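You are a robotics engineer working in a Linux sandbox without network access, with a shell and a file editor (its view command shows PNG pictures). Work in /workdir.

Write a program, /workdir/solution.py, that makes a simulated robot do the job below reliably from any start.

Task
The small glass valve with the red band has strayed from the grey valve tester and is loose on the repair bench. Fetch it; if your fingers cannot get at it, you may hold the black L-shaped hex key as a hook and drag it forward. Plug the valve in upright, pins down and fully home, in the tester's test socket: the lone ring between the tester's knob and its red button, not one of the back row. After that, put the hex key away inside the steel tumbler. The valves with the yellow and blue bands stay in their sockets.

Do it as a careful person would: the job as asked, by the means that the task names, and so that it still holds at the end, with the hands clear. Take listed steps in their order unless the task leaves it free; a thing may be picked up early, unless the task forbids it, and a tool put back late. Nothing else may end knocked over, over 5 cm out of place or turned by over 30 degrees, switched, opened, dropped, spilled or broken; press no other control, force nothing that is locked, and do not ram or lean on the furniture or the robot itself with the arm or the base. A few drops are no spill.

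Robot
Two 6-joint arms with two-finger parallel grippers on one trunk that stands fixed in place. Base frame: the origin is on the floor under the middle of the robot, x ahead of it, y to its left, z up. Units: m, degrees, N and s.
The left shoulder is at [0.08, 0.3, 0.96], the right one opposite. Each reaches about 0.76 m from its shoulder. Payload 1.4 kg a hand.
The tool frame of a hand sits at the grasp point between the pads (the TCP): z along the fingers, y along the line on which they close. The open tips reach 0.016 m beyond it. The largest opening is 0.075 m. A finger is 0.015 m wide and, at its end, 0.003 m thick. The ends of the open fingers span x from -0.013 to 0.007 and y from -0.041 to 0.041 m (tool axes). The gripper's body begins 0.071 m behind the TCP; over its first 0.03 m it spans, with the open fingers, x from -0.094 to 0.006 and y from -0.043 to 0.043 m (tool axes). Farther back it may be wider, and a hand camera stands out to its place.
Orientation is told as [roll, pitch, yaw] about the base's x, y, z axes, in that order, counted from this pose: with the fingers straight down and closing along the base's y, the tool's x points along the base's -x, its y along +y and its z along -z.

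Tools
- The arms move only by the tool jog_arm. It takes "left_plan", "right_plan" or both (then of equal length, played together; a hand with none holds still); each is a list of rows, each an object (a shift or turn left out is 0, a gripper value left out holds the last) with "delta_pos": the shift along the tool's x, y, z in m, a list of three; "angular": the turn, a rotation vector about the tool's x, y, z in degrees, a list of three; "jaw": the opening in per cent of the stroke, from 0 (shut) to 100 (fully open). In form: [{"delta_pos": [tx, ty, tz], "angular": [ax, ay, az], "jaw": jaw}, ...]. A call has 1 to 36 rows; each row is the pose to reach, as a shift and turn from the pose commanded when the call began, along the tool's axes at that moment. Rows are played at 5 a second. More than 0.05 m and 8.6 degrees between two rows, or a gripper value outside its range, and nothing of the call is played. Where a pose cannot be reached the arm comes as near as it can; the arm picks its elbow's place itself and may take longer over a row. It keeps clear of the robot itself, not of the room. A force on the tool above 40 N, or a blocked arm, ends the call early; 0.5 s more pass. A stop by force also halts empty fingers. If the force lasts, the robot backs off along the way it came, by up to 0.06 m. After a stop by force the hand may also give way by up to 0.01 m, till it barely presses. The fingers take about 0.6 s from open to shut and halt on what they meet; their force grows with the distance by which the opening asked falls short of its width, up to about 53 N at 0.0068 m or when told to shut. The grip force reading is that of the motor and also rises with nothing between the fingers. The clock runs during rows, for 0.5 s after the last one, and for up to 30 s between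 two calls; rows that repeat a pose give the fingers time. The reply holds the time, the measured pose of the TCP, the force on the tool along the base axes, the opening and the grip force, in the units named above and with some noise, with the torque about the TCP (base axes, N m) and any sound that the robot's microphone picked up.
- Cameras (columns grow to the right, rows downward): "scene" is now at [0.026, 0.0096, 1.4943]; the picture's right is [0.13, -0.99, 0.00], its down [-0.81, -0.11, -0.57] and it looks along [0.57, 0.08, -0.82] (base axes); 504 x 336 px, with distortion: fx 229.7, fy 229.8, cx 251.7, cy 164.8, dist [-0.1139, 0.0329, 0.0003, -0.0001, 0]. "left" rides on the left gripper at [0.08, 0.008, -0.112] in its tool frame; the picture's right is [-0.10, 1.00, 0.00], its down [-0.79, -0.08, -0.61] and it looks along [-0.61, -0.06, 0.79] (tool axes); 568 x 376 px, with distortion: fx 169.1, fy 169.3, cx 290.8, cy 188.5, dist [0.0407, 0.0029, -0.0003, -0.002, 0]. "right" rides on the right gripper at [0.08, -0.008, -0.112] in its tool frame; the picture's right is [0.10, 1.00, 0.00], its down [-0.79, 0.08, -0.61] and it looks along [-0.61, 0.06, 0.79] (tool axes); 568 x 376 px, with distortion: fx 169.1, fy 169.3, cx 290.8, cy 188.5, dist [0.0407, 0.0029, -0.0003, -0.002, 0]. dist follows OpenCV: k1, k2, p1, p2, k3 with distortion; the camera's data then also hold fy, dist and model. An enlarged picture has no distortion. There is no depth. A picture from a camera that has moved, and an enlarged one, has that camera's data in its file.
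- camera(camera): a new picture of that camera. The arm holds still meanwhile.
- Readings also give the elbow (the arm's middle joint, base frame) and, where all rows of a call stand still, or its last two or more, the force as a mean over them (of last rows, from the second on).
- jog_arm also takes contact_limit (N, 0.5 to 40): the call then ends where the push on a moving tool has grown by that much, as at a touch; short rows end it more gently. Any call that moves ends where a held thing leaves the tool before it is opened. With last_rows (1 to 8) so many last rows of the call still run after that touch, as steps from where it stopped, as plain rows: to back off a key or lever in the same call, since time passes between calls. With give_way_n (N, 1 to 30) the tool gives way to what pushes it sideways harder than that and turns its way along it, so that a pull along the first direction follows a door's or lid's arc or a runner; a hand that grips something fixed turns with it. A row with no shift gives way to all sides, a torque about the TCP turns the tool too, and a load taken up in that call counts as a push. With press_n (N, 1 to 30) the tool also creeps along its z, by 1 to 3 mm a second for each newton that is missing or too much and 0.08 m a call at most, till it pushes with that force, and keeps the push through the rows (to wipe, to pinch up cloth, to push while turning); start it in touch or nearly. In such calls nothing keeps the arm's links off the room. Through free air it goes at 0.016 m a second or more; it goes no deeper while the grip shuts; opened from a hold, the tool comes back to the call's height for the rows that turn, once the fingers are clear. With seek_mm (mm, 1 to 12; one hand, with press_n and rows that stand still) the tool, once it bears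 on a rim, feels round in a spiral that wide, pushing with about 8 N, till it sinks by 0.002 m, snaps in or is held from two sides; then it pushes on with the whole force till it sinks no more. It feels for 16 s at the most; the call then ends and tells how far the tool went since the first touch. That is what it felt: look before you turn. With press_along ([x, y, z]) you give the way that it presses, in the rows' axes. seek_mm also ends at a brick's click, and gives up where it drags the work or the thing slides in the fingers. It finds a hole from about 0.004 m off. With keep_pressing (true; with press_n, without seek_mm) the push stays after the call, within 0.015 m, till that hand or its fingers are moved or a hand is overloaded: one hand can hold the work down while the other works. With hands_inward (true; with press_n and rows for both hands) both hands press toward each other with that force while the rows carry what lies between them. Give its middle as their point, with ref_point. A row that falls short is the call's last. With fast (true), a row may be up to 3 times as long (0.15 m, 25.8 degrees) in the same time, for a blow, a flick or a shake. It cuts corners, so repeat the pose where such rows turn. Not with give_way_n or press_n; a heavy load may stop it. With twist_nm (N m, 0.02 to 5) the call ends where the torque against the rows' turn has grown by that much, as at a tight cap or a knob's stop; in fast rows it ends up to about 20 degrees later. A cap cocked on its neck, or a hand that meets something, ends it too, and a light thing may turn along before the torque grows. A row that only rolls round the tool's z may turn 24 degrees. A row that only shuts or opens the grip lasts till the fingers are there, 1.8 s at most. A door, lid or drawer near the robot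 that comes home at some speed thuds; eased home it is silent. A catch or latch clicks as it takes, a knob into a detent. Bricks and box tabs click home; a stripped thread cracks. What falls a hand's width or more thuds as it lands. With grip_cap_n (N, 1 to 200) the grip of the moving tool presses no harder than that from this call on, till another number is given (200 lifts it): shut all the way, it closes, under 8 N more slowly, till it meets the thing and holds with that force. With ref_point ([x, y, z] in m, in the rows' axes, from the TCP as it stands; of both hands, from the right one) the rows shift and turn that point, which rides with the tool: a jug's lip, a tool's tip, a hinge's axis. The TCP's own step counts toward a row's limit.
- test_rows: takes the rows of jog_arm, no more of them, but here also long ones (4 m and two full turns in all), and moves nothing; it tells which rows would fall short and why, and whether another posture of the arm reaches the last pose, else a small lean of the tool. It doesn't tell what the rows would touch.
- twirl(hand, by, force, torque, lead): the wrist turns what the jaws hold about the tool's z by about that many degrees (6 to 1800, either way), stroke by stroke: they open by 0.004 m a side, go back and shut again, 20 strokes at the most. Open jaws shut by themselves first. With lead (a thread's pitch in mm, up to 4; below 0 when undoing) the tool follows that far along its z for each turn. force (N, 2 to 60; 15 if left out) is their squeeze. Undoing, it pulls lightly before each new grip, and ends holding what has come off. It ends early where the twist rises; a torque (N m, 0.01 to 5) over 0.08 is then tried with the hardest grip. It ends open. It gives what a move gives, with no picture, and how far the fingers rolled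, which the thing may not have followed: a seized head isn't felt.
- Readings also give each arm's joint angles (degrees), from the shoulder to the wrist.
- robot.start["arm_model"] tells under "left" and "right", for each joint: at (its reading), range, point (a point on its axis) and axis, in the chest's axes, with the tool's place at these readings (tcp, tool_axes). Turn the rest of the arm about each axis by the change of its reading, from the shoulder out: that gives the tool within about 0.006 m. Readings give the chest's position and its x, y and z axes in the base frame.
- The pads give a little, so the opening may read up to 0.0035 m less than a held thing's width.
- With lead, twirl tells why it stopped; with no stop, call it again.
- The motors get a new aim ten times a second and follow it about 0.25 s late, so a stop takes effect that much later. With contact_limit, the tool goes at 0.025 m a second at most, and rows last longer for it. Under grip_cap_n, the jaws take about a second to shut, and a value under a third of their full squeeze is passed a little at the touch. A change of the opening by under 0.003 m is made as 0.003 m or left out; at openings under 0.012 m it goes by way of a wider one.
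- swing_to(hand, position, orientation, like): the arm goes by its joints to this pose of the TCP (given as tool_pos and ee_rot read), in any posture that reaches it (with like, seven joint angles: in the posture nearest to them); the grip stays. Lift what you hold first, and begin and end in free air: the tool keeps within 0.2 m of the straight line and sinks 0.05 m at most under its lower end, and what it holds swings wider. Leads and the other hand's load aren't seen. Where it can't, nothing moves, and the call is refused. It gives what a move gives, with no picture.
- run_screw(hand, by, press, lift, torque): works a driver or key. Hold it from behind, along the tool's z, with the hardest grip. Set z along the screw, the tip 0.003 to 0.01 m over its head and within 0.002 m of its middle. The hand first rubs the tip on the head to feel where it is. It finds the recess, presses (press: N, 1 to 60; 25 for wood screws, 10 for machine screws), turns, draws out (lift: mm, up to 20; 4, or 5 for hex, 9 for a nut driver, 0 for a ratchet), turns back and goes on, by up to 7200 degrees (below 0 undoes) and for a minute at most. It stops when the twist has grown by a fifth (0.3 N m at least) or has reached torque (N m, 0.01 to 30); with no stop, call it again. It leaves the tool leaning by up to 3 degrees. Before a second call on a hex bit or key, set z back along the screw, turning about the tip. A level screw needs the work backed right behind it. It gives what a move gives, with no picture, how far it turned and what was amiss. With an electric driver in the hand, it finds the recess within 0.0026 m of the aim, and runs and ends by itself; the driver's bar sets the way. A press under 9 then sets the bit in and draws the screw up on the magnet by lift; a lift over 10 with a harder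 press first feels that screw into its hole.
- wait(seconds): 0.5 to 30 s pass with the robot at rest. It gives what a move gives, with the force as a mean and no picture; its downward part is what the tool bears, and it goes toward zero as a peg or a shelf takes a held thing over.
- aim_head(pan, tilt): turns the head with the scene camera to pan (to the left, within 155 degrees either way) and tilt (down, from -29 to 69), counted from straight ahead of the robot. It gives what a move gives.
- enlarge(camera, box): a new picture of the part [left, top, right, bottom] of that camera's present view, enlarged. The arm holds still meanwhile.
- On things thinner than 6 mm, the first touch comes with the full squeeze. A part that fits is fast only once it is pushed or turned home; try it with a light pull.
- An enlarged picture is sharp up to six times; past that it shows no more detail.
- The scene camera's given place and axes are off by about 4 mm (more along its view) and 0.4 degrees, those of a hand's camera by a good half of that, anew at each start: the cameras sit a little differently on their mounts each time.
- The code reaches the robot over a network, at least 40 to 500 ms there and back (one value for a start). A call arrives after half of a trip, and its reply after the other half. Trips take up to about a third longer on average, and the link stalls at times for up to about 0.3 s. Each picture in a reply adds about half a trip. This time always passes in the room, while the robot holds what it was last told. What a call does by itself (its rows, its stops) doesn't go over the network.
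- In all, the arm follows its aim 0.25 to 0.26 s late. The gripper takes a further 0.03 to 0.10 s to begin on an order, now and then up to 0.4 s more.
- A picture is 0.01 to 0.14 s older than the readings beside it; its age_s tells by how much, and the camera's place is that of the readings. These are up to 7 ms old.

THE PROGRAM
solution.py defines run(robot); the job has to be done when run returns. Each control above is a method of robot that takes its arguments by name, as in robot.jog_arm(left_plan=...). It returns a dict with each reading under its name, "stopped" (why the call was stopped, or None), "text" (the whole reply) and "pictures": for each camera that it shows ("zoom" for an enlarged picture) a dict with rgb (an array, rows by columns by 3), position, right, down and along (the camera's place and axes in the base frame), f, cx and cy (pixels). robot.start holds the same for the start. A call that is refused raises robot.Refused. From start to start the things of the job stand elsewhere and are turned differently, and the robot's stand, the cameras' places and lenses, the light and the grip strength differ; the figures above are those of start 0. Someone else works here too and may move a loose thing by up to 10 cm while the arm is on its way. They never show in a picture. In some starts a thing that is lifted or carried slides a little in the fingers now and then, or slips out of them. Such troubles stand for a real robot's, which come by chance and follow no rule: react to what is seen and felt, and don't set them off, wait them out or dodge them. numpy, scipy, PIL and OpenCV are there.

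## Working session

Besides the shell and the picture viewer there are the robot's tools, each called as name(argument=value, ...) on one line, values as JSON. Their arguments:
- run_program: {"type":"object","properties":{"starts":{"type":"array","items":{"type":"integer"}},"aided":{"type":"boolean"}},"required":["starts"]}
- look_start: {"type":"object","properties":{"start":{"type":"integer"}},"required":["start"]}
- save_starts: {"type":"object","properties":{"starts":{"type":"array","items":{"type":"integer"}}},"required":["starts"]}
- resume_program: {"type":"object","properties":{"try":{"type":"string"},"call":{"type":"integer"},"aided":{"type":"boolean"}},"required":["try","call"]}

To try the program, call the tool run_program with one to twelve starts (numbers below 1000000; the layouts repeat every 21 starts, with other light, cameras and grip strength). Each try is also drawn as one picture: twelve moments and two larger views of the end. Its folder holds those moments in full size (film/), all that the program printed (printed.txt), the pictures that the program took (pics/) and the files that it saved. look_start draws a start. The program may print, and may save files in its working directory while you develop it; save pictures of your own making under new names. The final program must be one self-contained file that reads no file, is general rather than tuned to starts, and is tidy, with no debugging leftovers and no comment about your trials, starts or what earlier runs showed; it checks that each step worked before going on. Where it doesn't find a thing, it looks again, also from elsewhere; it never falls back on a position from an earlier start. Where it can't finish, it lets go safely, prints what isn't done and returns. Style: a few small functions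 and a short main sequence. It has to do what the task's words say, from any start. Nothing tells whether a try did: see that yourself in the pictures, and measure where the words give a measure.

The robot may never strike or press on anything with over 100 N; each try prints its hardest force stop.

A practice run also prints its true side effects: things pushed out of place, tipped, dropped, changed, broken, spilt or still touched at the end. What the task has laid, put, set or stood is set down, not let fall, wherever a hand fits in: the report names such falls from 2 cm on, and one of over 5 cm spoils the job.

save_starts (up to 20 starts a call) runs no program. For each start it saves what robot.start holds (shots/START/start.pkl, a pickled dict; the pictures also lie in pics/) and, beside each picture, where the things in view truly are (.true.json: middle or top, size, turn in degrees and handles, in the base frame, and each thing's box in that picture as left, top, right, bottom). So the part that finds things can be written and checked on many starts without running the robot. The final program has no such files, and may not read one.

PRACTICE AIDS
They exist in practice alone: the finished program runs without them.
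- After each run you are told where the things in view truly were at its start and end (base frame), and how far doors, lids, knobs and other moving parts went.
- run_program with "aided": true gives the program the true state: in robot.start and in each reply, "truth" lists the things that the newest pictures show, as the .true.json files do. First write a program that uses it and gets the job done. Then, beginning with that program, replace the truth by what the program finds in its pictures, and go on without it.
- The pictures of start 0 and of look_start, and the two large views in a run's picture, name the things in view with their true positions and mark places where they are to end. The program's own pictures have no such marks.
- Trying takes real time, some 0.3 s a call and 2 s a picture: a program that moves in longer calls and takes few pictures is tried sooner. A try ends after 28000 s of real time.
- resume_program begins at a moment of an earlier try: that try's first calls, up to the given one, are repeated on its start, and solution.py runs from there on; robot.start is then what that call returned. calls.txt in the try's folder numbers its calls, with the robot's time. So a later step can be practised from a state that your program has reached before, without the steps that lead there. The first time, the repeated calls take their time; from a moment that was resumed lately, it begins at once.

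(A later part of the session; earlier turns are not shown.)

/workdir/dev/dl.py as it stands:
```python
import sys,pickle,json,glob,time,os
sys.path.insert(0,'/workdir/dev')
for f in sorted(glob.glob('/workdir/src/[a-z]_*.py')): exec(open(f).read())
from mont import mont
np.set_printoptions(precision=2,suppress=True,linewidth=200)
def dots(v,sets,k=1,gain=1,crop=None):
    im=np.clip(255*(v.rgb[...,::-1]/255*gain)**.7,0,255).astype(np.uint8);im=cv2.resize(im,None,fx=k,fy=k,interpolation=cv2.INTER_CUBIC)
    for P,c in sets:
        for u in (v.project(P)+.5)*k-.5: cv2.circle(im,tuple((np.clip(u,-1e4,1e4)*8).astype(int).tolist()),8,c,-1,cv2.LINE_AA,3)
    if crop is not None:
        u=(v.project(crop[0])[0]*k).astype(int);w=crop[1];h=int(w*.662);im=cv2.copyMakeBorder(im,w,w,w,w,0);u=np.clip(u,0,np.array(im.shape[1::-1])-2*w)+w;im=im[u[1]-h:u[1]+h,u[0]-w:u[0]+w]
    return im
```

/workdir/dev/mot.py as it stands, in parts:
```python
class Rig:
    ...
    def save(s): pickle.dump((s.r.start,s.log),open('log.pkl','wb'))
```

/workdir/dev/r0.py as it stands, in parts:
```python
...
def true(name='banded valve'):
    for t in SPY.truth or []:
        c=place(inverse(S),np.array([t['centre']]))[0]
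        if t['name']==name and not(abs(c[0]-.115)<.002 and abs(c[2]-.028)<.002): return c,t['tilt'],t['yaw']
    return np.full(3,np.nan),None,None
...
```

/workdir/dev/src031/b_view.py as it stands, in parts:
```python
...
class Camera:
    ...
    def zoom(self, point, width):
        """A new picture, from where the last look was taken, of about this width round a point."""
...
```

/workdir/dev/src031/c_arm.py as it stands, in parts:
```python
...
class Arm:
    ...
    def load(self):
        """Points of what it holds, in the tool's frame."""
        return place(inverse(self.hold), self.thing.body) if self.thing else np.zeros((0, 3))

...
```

View /workdir/dev/v.png

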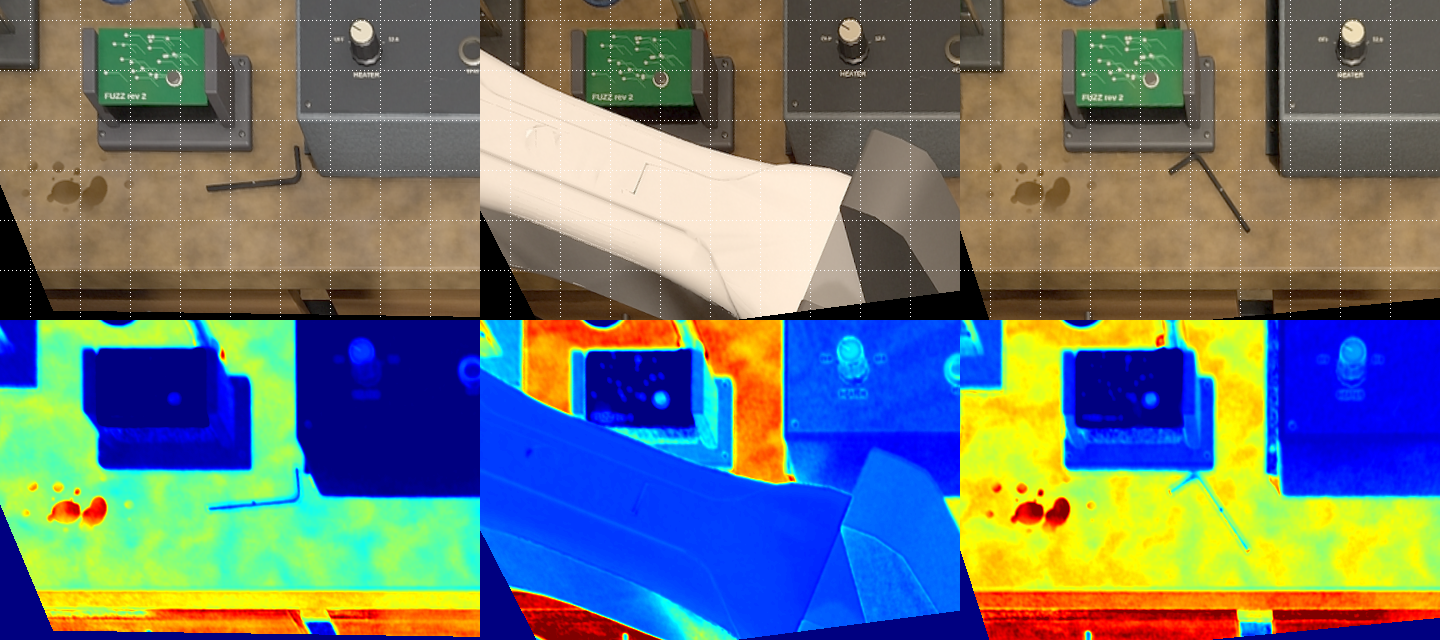

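```bash
cd /workdir && ls -la runs/031_start123 runs/031_start107 | head -30; cat runs/031_start123/printed.txt; cat dev/t29.py; cat dev/rp.py | head -60
```

```text
runs/031_start107:
total 1600
drwxr-xr-x  2 agent agent    4096 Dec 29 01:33 .
drwxr-xr-x 79 agent agent    4096 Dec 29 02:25 ..
-rw-r--r--  1 agent agent    4804 Jan  1  1970 calls.txt
-rw-r--r--  1 agent agent 1550883 Jan  1  1970 film.png
-rw-r--r--  1 agent agent     446 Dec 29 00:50 printed.txt
-rw-r--r--  1 agent agent   63557 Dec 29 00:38 solution.py

runs/031_start123:
total 1572
drwxr-xr-x  2 agent agent    4096 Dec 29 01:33 .
drwxr-xr-x 79 agent agent    4096 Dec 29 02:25 ..
-rw-r--r--  1 agent agent    3782 Jan  1  1970 calls.txt
-rw-r--r--  1 agent agent 1525383 Jan  1  1970 film.png
-rw-r--r--  1 agent agent     599 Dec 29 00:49 printed.txt
-rw-r--r--  1 agent agent   63557 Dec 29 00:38 solution.py
A try went wrong: the left arm stopped: stopped in row 4 (left hand): the held thing left the tool; the commanded pose is now the measured one.
A try went wrong: the key is not in the fingers.
A try went wrong: the key is not in the fingers.
A try went wrong: the key is not in the fingers.
A try went wrong: the left arm stopped: stopped in row 25 (left hand): the force on the tool passed its limit at 40 N (the readings are from after the stop); the commanded pose is now the measured one.
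A try went wrong: the key is not in the fingers.
Not done: putting the key away, as every try went wrong.
# key grasp table: t29.py RUNGLOB...
import sys,subprocess,re,glob,os,numpy as np
from concurrent.futures import ThreadPoolExecutor
P=[('tip',s) for s in(0,10,20,30)]+[('%s/%d'%(a,h),s) for a in('20','46','72') for h in(0,180) for s in(-40,-20,0)]+[('short/%d'%h,s) for h in(90,270) for s in(-40,-20,0)]
def one(d):
    c=d+'/rp.txt'
    if not os.path.exists(c):
        if not os.path.exists(d+'/log.pkl'): return []
        open(c,'w').write(subprocess.run(['python3','/workdir/dev/rp.py',d.split('/')[-1]],capture_output=True,text=True).stdout)
    o=[];cur=None
    for l in open(c).read().splitlines():
        if 'plan key' in l: h=int(l.split()[5]);cur=[*P[h//6],(h%3-1)*12,d.split('/')[-1].replace('_start','/'),l.split()[3][0]];st=0
        elif cur and ' touch ' in l and st==0: cur.append(l.split()[-1]);o.append(cur);st=1
        elif cur and ' grip ' in l and st==1: cur.append(l.split()[2]);st=2
        elif cur and st and 'held thing left' in l and '!' in l: cur.append('SLIP');st=0;cur=None
    return o
R=sum(ThreadPoolExecutor(2).map(one,sorted(sum((glob.glob('/workdir/runs/'+g) for g in sys.argv[1:]),[]))),[])
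import itertools
for k,g in itertools.groupby(sorted(R,key=lambda r:(r[0],r[1],r[2])),lambda r:tuple(r[:3])): print(k,' | '.join(' '.join(r[3:]) for r in g))
# replay a logged run with the current src, printing diagnostics: rp.py RUNGLOB [-q]
exec(open('/workdir/dev/dl.py').read())
import builtins
QUIET=()
class End(BaseException): pass
class Replay:
    class Refused(Exception): pass
    def __init__(s,d):
        s.start,s.log,_=pickle.load(open(d+'/log.pkl','rb'));s.i=0;s.truth={};s.dir=d
        al=[t for r in [s.start]+[l[2] for l in s.log] for t in r.get('truth') or []]
        g=lambda n:next((np.array(t['centre']) for t in al if t['name']==n),None)
        so,kn=g('valve tester test socket'),g('heater voltage knob')
        v0=next(t for t in al if t['name']=='banded valve' and t['centre'][2]<.86);s.S=pose(v0['yaw']*Z,v0['centre'])@pose(shift=[-.074,-.26,.037]) if so is None or kn is None else pose(np.round((bearing(kn-so)-90)/5)*5*Z,[so[0],so[1],.89])
        s.eat(s.start)
    def eat(s,r):
        for t in r.get('truth') or []:
            c=place(inverse(s.S),np.array([t['centre']]))[0]
            n={'banded valve':'valve','hex key':'key','steel tumbler':'tumbler'}.get(t['name'])
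            if n is None or(n=='valve' and abs(c[0]-.115)<.002 and abs(c[2]-.028)<.002 and min(abs(c[1]-.07),abs(c[1]-.02))<.002):continue
            s.truth[n]=(c,t,s.i)
    def tr(s,n):
        if n not in s.truth: return '?'
        c,t,i=s.truth[n];return f"{(c*1e3).round().astype(int)} yaw{t['yaw']:.0f} tilt{t['tilt']}"+('' if i==s.i else f'@{i}')
    def __getattr__(s,n):
        def f(**k):
            if s.i>=len(s.log): raise End('log over')
            m,kk,r=s.log[s.i]
            if m!=n: raise End(f'diverged at {s.i+1}: {n} vs {m}')
            s.i+=1;old=dict(s.truth);s.eat(r);s.last=r
            for q in old:
                if size(old[q][0]-s.truth[q][0])>.004 and q+'MOVE' not in QUIET: say('  moved',q,s.tr(q))
            if r.get('stopped') or r.get('heard'): say('!',(r.get('stopped') or '')[:50],r.get('heard'))
            return r
        return f
def say(*a):
    if LOUD: builtins.print(R.i,*a)
def wrap(name,after,obj=None):
    f=getattr(obj,name) if obj else globals()[name]
    def g(*a,**k):
        r=f(*a,**k);after(r,*a,**k);return r
    if obj: setattr(obj,name,g)
    else: globals()[name]=g
    return g
mm=lambda v:(np.asarray(v)*1e3).round(1)
mid=lambda th,at:place(at,{'valve':np.array([[0,0,.033]]),'key':np.array([[0,.0155,.045]])}[th])[0]
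def instrument():
    wrap('calibrate',lambda r,a:say('cal',a.side,r,a.errors[:9].round(1),mm(a.errors[9:12]).round()))
    wrap('likeliest_key',lambda r,v:say('key %.2f'%r[1],mm(mid('key',r[0])).round(),R.tr('key')) if r[1]>.6 and v.lens[0,0]>300 else 0)
    wrap('likeliest_tumbler',lambda r,v:say('tum %.2f'%r[1],mm(r[0][:2,3]).round(),R.tr('tumbler')) if r[1]>.45 else 0)
    wrap('likeliest_body',lambda r,v:say('body %.2f'%r[1],mm(mid('valve',r[0])),R.tr('valve')) if r[1]>.5 else 0)
    wrap('fit_valve',lambda r,v,sp,l:say('band %.2f'%r[1],mm(mid('valve',r[0])),r[0][:3,2].round(1),R.tr('valve') if r[1]>.5 else ''))
    for T in(VALVE,KEY): wrap('confirm',lambda r,a,at,T=T:say('confirm',T.name,None if r is None else mm(mid(T.name,r))),T)
    wrap('plan',lambda r,arms,th,*a:say('plan',th.name,r[0].side,'hold',int(np.argmin(size((th.holds.poses-r[1]).reshape(-1,16)))),None if r[2] is None else mm(r[2][:2,3])))
    wrap('check_grip',lambda r,a:say('grip %.1f'%(a.opening*1e3),mm(mid(a.thing.name,a.tool()@inverse(a.hold)))))
    wrap('measure_valve',lambda v,w,a,e,*_:say('measured',mm(mid('valve',v)),np.degrees(v[:2,2]).round(1),'exp',mm(mid('valve',e)),R.tr('valve')))
    wrap('push',lambda r,a,q,f:say('push',f,mm((a.tool()@inverse(a.hold))[:3,3])),Arm)
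    wrap('touch',lambda r,a,q:say('touch',mm(gap(a.tool(q),a.tool())[:3]),'tips',mm(place(a.tool(),finger_points(a.opening)[0])[:,2].min()-BENCH)),Arm)
def load(d):
    exec(open(d+'/solution.py').read(),globals());Spy.save=lambda s:0
def replay(d,loud=True):
```

```bash
cd /workdir && cat dev/t7.py | head -30; python3 - <<'E'
import json,glob
f=glob.glob('shots/1/pics/*scene*.true.json')[0]
d=json.load(open(f))
for t in (d if isinstance(d,list) else d.get('things',d)): print({k:v for k,v in t.items() if k not in('box',)})
E
cat dev/z1.py; cat dev/e30.py
```

```text
exec(open('/workdir/dev/dl.py').read())
class R: pass
def layout(s):
    T={}
    for c in ['scene','left','right']:
        for t in json.load(open(f'/workdir/shots/{s}/pics/000_{c}.true.json'))['things']:
            if t['name']!='banded valve' or t['centre'][2]<.9: T[t['name']]=t
    V=T['banded valve'];S=pose(V['yaw']*Z,V['centre'])@pose(shift=[-.074,-.26,.037])
    r=R();r.start=pickle.load(open(f'/workdir/shots/{s}/start.pkl','rb'))
    arms=[Arm(r,x) for x in('left','right')]
    for a in arms:a.base=inverse(S)
    return r,arms,T,S
if __name__=='__main__':
  for s in [int(x) for x in sys.argv[1:]]:
    r,arms,T,S=layout(s);I=inverse(S)
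    tum=pose(shift=place(I,np.array([T['steel tumbler']['centre']]))[0]*[1,1,0]+TUMBLER_RIM*Z) if 'steel tumbler' in T else pose(shift=[-.1,-.15,TUMBLER_RIM])
    blocks=FITTINGS+[block(tum[:2,3],radius=TUMBLER_RADIUS,top=TUMBLER_RIM,hollow=.031)]
    marks=np.array([m for m,_ in MARKS.values()]);t=time.time();L=[lookouts(a) for a in arms]
    n=[int((in_sight(a,l,marks).sum(-1)>=4).sum()) for a,l in zip(arms,L)];print(s,'lookouts',[len(l) for l in L],n,'%.1f'%(time.time()-t))
    def show(thing,at,tg):
        t=time.time()
        try:
            a,h,rest=plan(arms,thing,at,tg,blocks)
            g=best_tool(a,thing,Choices.only(at),h,blocks);e=best_tool(a,thing,tg if rest is None else Choices.only(rest),h,blocks)
            lean=lambda g:np.degrees(np.arccos(-g[2,2]))
            print('  ',thing.name,a.side,'rest',None if rest is None else rest[:2,3],'pick %.0f %.1f'%(lean(g),rate(a,g[None],thing.gape,blocks)[0]),a.reach(g).round(),'put %.0f %.1f z%.0f'%(lean(e),rate(a,e[None],thing.gape,blocks)[0],(e@inverse(h))[2,3]*1e3),a.reach(e).round(),'%.1fs'%(time.time()-t))
            if rest is not None: show(thing,rest,tg)
        except Trouble as e: print('  ',e)
    show(VALVE,pose(shift=[.074,.26,BENCH]),Choices.only(SEATED))
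    if 'hex key' in T:
{'name': 'banded valve', 'centre': [0.7, 0.32, 0.853], 'size': [0.021, 0.021, 0.066], 'yaw': 0.0, 'tilt': 0, 'foot_top_z': [0.82, 0.886]}
{'name': 'valve tester test socket', 'centre': [0.626, 0.06, 0.892], 'size': [0.026, 0.026, 0.003], 'yaw': -90.0, 'tilt': 0, 'foot_top_z': [0.89, 0.893]}
{'name': 'hex key', 'centre': [0.53, 0.216, 0.822], 'size': [0.095, 0.036, 0.005], 'yaw': 105.0, 'tilt': 0, 'foot_top_z': [0.82, 0.825], 'handles': [[0.547, 0.211, 0.822]]}
{'name': 'steel tumbler', 'centre': [0.527, -0.068, 0.864], 'size': [0.076, 0.074, 0.087], 'yaw': -15.0, 'tilt': 0, 'foot_top_z': [0.82, 0.907]}
{'name': 'heater voltage knob', 'centre': [0.626, 0.155, 0.899], 'handles': [[0.626, 0.155, 0.903]], 'moves': 'turns', 'axis': [0.0, 0.0, -1.0], 'pivot': [0.626, 0.155, 0.89], 'now': 0.0, 'shut_open': [0.0, 120.0]}
{'name': 'valve tester power switch', 'centre': [0.626, -0.14, 0.896], 'handles': [[0.619, -0.14, 0.899]], 'moves': 'turns', 'axis': [0.0, -1.0, 0.0], 'pivot': [0.626, -0.14, 0.895], 'now': -7.0, 'shut_open': [-7.0, 7.0]}
{'name': 'shorts test button', 'centre': [0.621, -0.085, 0.894], 'handles': [[0.621, -0.085, 0.897]], 'moves': 'slides', 'axis': [0.0, 0.0, -1.0], 'now': -0.0, 'shut_open': [0.0, 0.003]}
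{'name': 'crimping lever', 'centre': [0.599, -0.55, 1.007], 'handles': [[0.561, -0.55, 1.053]], 'moves': 'turns', 'axis': [0.0, -1.0, 0.0], 'pivot': [0.696, -0.55, 0.892], 'now': -50.0, 'shut_open': [-50.0, 3.0]}
{'name': 'emission test button', 'centre': [0.621, -0.03, 0.894], 'handles': [[0.621, -0.03, 0.897]], 'moves': 'slides', 'axis': [0.0, 0.0, -1.0], 'now': -0.0, 'shut_open': [0.0, 0.003]}
{'name': 'small parts drawer', 'centre': [0.636, 0.5, 0.716], 'handles': [[0.45, 0.5, 0.73]], 'moves': 'slides', 'axis': [-1.0, 0.0, 0.0], 'now': 0.0, 'shut_open': [0.0, 0.3]}
{'name': 'banded valve', 'centre': [0.741, 0.13, 0.918], 'size': [0.021, 0.021, 0.066], 'yaw': -90.0, 'tilt': 0, 'foot_top_z': [0.885, 0.951]}
{'name': 'waxing sponge', 'centre': [0.536, -0.67, 0.836], 'corners': [[0.497, -0.633, 0.823], [0.487, -0.692, 0.837], [0.575, -0.707, 0.849], [0.585, -0.648, 0.823]], 'top_z': 0.852}
{'name': 'banded valve', 'centre': [0.741, 0.08, 0.918], 'size': [0.021, 0.021, 0.066], 'yaw': -90.0, 'tilt': 0, 'foot_top_z': [0.885, 0.951]}
{'name': 'soldering iron', 'centre': [0.781, 0.53, 0.863], 'size': [0.018, 0.19, 0.018], 'yaw': -90.0, 'tilt': 0, 'foot_top_z': [0.854, 0.872]}
{'name': 'string drawer', 'centre': [0.636, 0.0, 0.716], 'handles': [[0.45, 0.0, 0.73]], 'moves': 'slides', 'axis': [-1.0, 0.0, 0.0], 'now': 0.0, 'shut_open': [0.0, 0.3]}
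{'name': 'soldering iron stand', 'centre': [0.756, 0.53, 0.846], 'size': [0.07, 0.17, 0.052], 'yaw': -90.0, 'tilt': 0, 'foot_top_z': [0.82, 0.872]}
# practice only: lose the valve at some share of its way to the socket
_go=Arm.go;_done=[]
def _slip_go(arm,*st,pace=.04):
    if arm.thing is VALVE and len(st)==3 and not _done:
        _done.append(1);f=[.7,.75,.85,.8,.9,.65][int(arm.robot.start['left_joint angles'][1]*10+arm.robot.start['pictures']['scene']['f']*10)%6];print('drop at',f)
        _go(arm,*([st[0]+f*(st[1]-st[0])] if f else [arm.commanded]))
        arm.set_jaws(.03);arm.set_jaws(0)
    _go(arm,*st,pace=pace)
Arm.go=_slip_go
def stow_key(work): pass
# practice only: repeated key grasps
def make_hold(along,slant,flip,heading=0,tilt=0):
    hand=about(X,tilt)@pointing([0,0,0],0,-slant);c=place(hand,finger_points(0)[0,[0,2]]);low=c[np.argmin(c[:,2])]
    return inverse(lying([0,0,0],0))@pose(heading*Z,[along,0,0])@about(X,flip)@pose(shift=-KEY_HALF*Z-low)@hand
def truth(robot,name): return next((t for t in robot.truth if t['name']==name),None)
def setup(robot):
    global S,OFF,FLIP
    work=Workplace(robot);arm=work.arms[0]
    al=[t for r in [robot.start]+[l[2] for l in robot.log] for t in r.get('truth') or []]
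    v0=next(t for t in al if t['name']=='banded valve' and t['centre'][2]<.86);S=pose(v0['yaw']*Z,v0['centre'])@pose(shift=[-.074,-.26,.037])
    at=work.find('key',spot_key);FLIP=0 if at[2,0]<0 else 180;OFF=180*round((bearing(at[:3,2])-truth(robot,'hex key')['yaw']+v0['yaw'])/180)-v0['yaw']
    work.get_ready(arm);return work,arm,at
def key_now(robot):
    t=truth(robot,'hex key');c=place(inverse(S),np.array(t['centre']));h=c[2]-BENCH;c[2]=BENCH+KEY_HALF
    return lying(c,t['yaw']+OFF,FLIP)@pose(shift=[0,-.0155,-.045]),h*1e3,t['tilt']
def trials():
    rng=np.random.default_rng(int(1000*SPY.start['pictures']['scene']['f']))
    V=[(a,s,d) for a in(10,22,34) for s in(-25,10,25) for d in(0,1,2)]
    return [V[i] for i in rng.permutation(len(V))]
def experiment(robot):
    global SPY
    SPY=robot;work,arm,at=setup(robot);goal=lying([-.115,.25,BENCH+KEY_HALF],90,FLIP)@pose(shift=[0,-.0155,-.045]);out=[]
    first=True
    for a,s,d in [(46,0,0)]+trials():
        try:
            at=key_now(robot)[0];hold=make_hold(KEY_LONG-a/1e3,s,FLIP);tool=at@hold;q=arm.reach(tool);arm.set_jaws(.021)
            if first: travel(arm,q-5*SHOULDER_DOWN);arm.look();first=False
            arm.go(q-5*SHOULDER_DOWN);arm.touch(q);z0=arm.tool()[2,3]
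            if d:
                arm.play([arm.commanded-1.0*SHOULDER_DOWN]*2)
                for _ in range(25):
                    if arm.tool()[2,3]-z0>d*.0008-.0003: break
                    arm.play([arm.commanded-.12*SHOULDER_DOWN])
            arm.set_jaws(0);dz=(arm.tool()[2,3]-z0)*1e3;w=arm.opening*1e3;res='ok'
            try: arm.lift(6);arm.play([arm.commanded]*8)
            except Trouble: res='SLIP'
            k,h,tl=key_now(robot)
            if arm.opening<.002: res='SLIP'
            out.append((a,s,round(dz,1),'w%.1f/%.1f'%(w,arm.opening*1e3),'h%.0f t%s'%(h,tl),res))
            if res=='ok':
                q=arm.reach(goal@hold);arm.go(q-4*SHOULDER_DOWN);arm.touch(q);arm.set_jaws(.021);arm.lift(6)
        except Trouble as e: out.append((a,s,d,str(e)[:40]));arm.lift(4)
    for o in sorted(out,key=lambda o:o[:3]): print(*o)
    robot.log=robot.log[:1]
```

```bash
cd /workdir && ls runs/032_start123 runs/032_start123/pics | head -60; python3 -c "
from PIL import Image
im=Image.open('runs/032_start123/film.png');print(im.size)"
```

```text
runs/032_start123:
calls.txt
film
film.png
log.pkl
pics
printed.txt
rp.txt
solution.py

runs/032_start123/pics:
000_left.json
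000_left.png
000_right.json
000_right.png
000_scene.json
000_scene.png
007_scene.json
007_scene.png
008_zoom.json
008_zoom.png
009_scene.json
009_scene.png
010_zoom.json
010_zoom.png
011_zoom.json
011_zoom.png
012_zoom.json
012_zoom.png
013_scene.json
013_scene.png
014_zoom.json
014_zoom.png
015_zoom.json
015_zoom.png
018_left.json
018_left.png
020_left.json
020_left.png
023_left.json
023_left.png
025_left.json
025_left.png
028_left.json
028_left.png
030_left.json
030_left.png
034_left.json
034_left.png
035_zoom.json
035_zoom.png
049_left.json
049_left.png
050_scene.json
050_scene.png
051_zoom.json
051_zoom.png
052_zoom.json
052_zoom.png
055_left.json
(1280, 1000)
```

```bash
cd /workdir && python3 - <<'E'
from PIL import Image
import glob
fs=sorted(glob.glob('runs/032_start123/pics/*zoom.png'))
print([f[-12:-9] for f in fs])
ims=[Image.open(f) for f in fs[-9:]]
W=Image.new('RGB',(568*3,376*3))
for i,im in enumerate(ims): W.paste(im,(i%3*568,i//3*376))
W.save('dev/v.png')
E
```

```text
['008', '010', '011', '012', '014', '015', '035', '051', '052', '057', '058', '077', '078', '082', '083', '084', '086', '087', '092', '108', '109', '110', '112', '113', '118', '134', '135', '136', '138', '139', '144', '162', '163', '168', '180', '181', '184', '185', '191', '192', '193', '194', '195', '196']
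```

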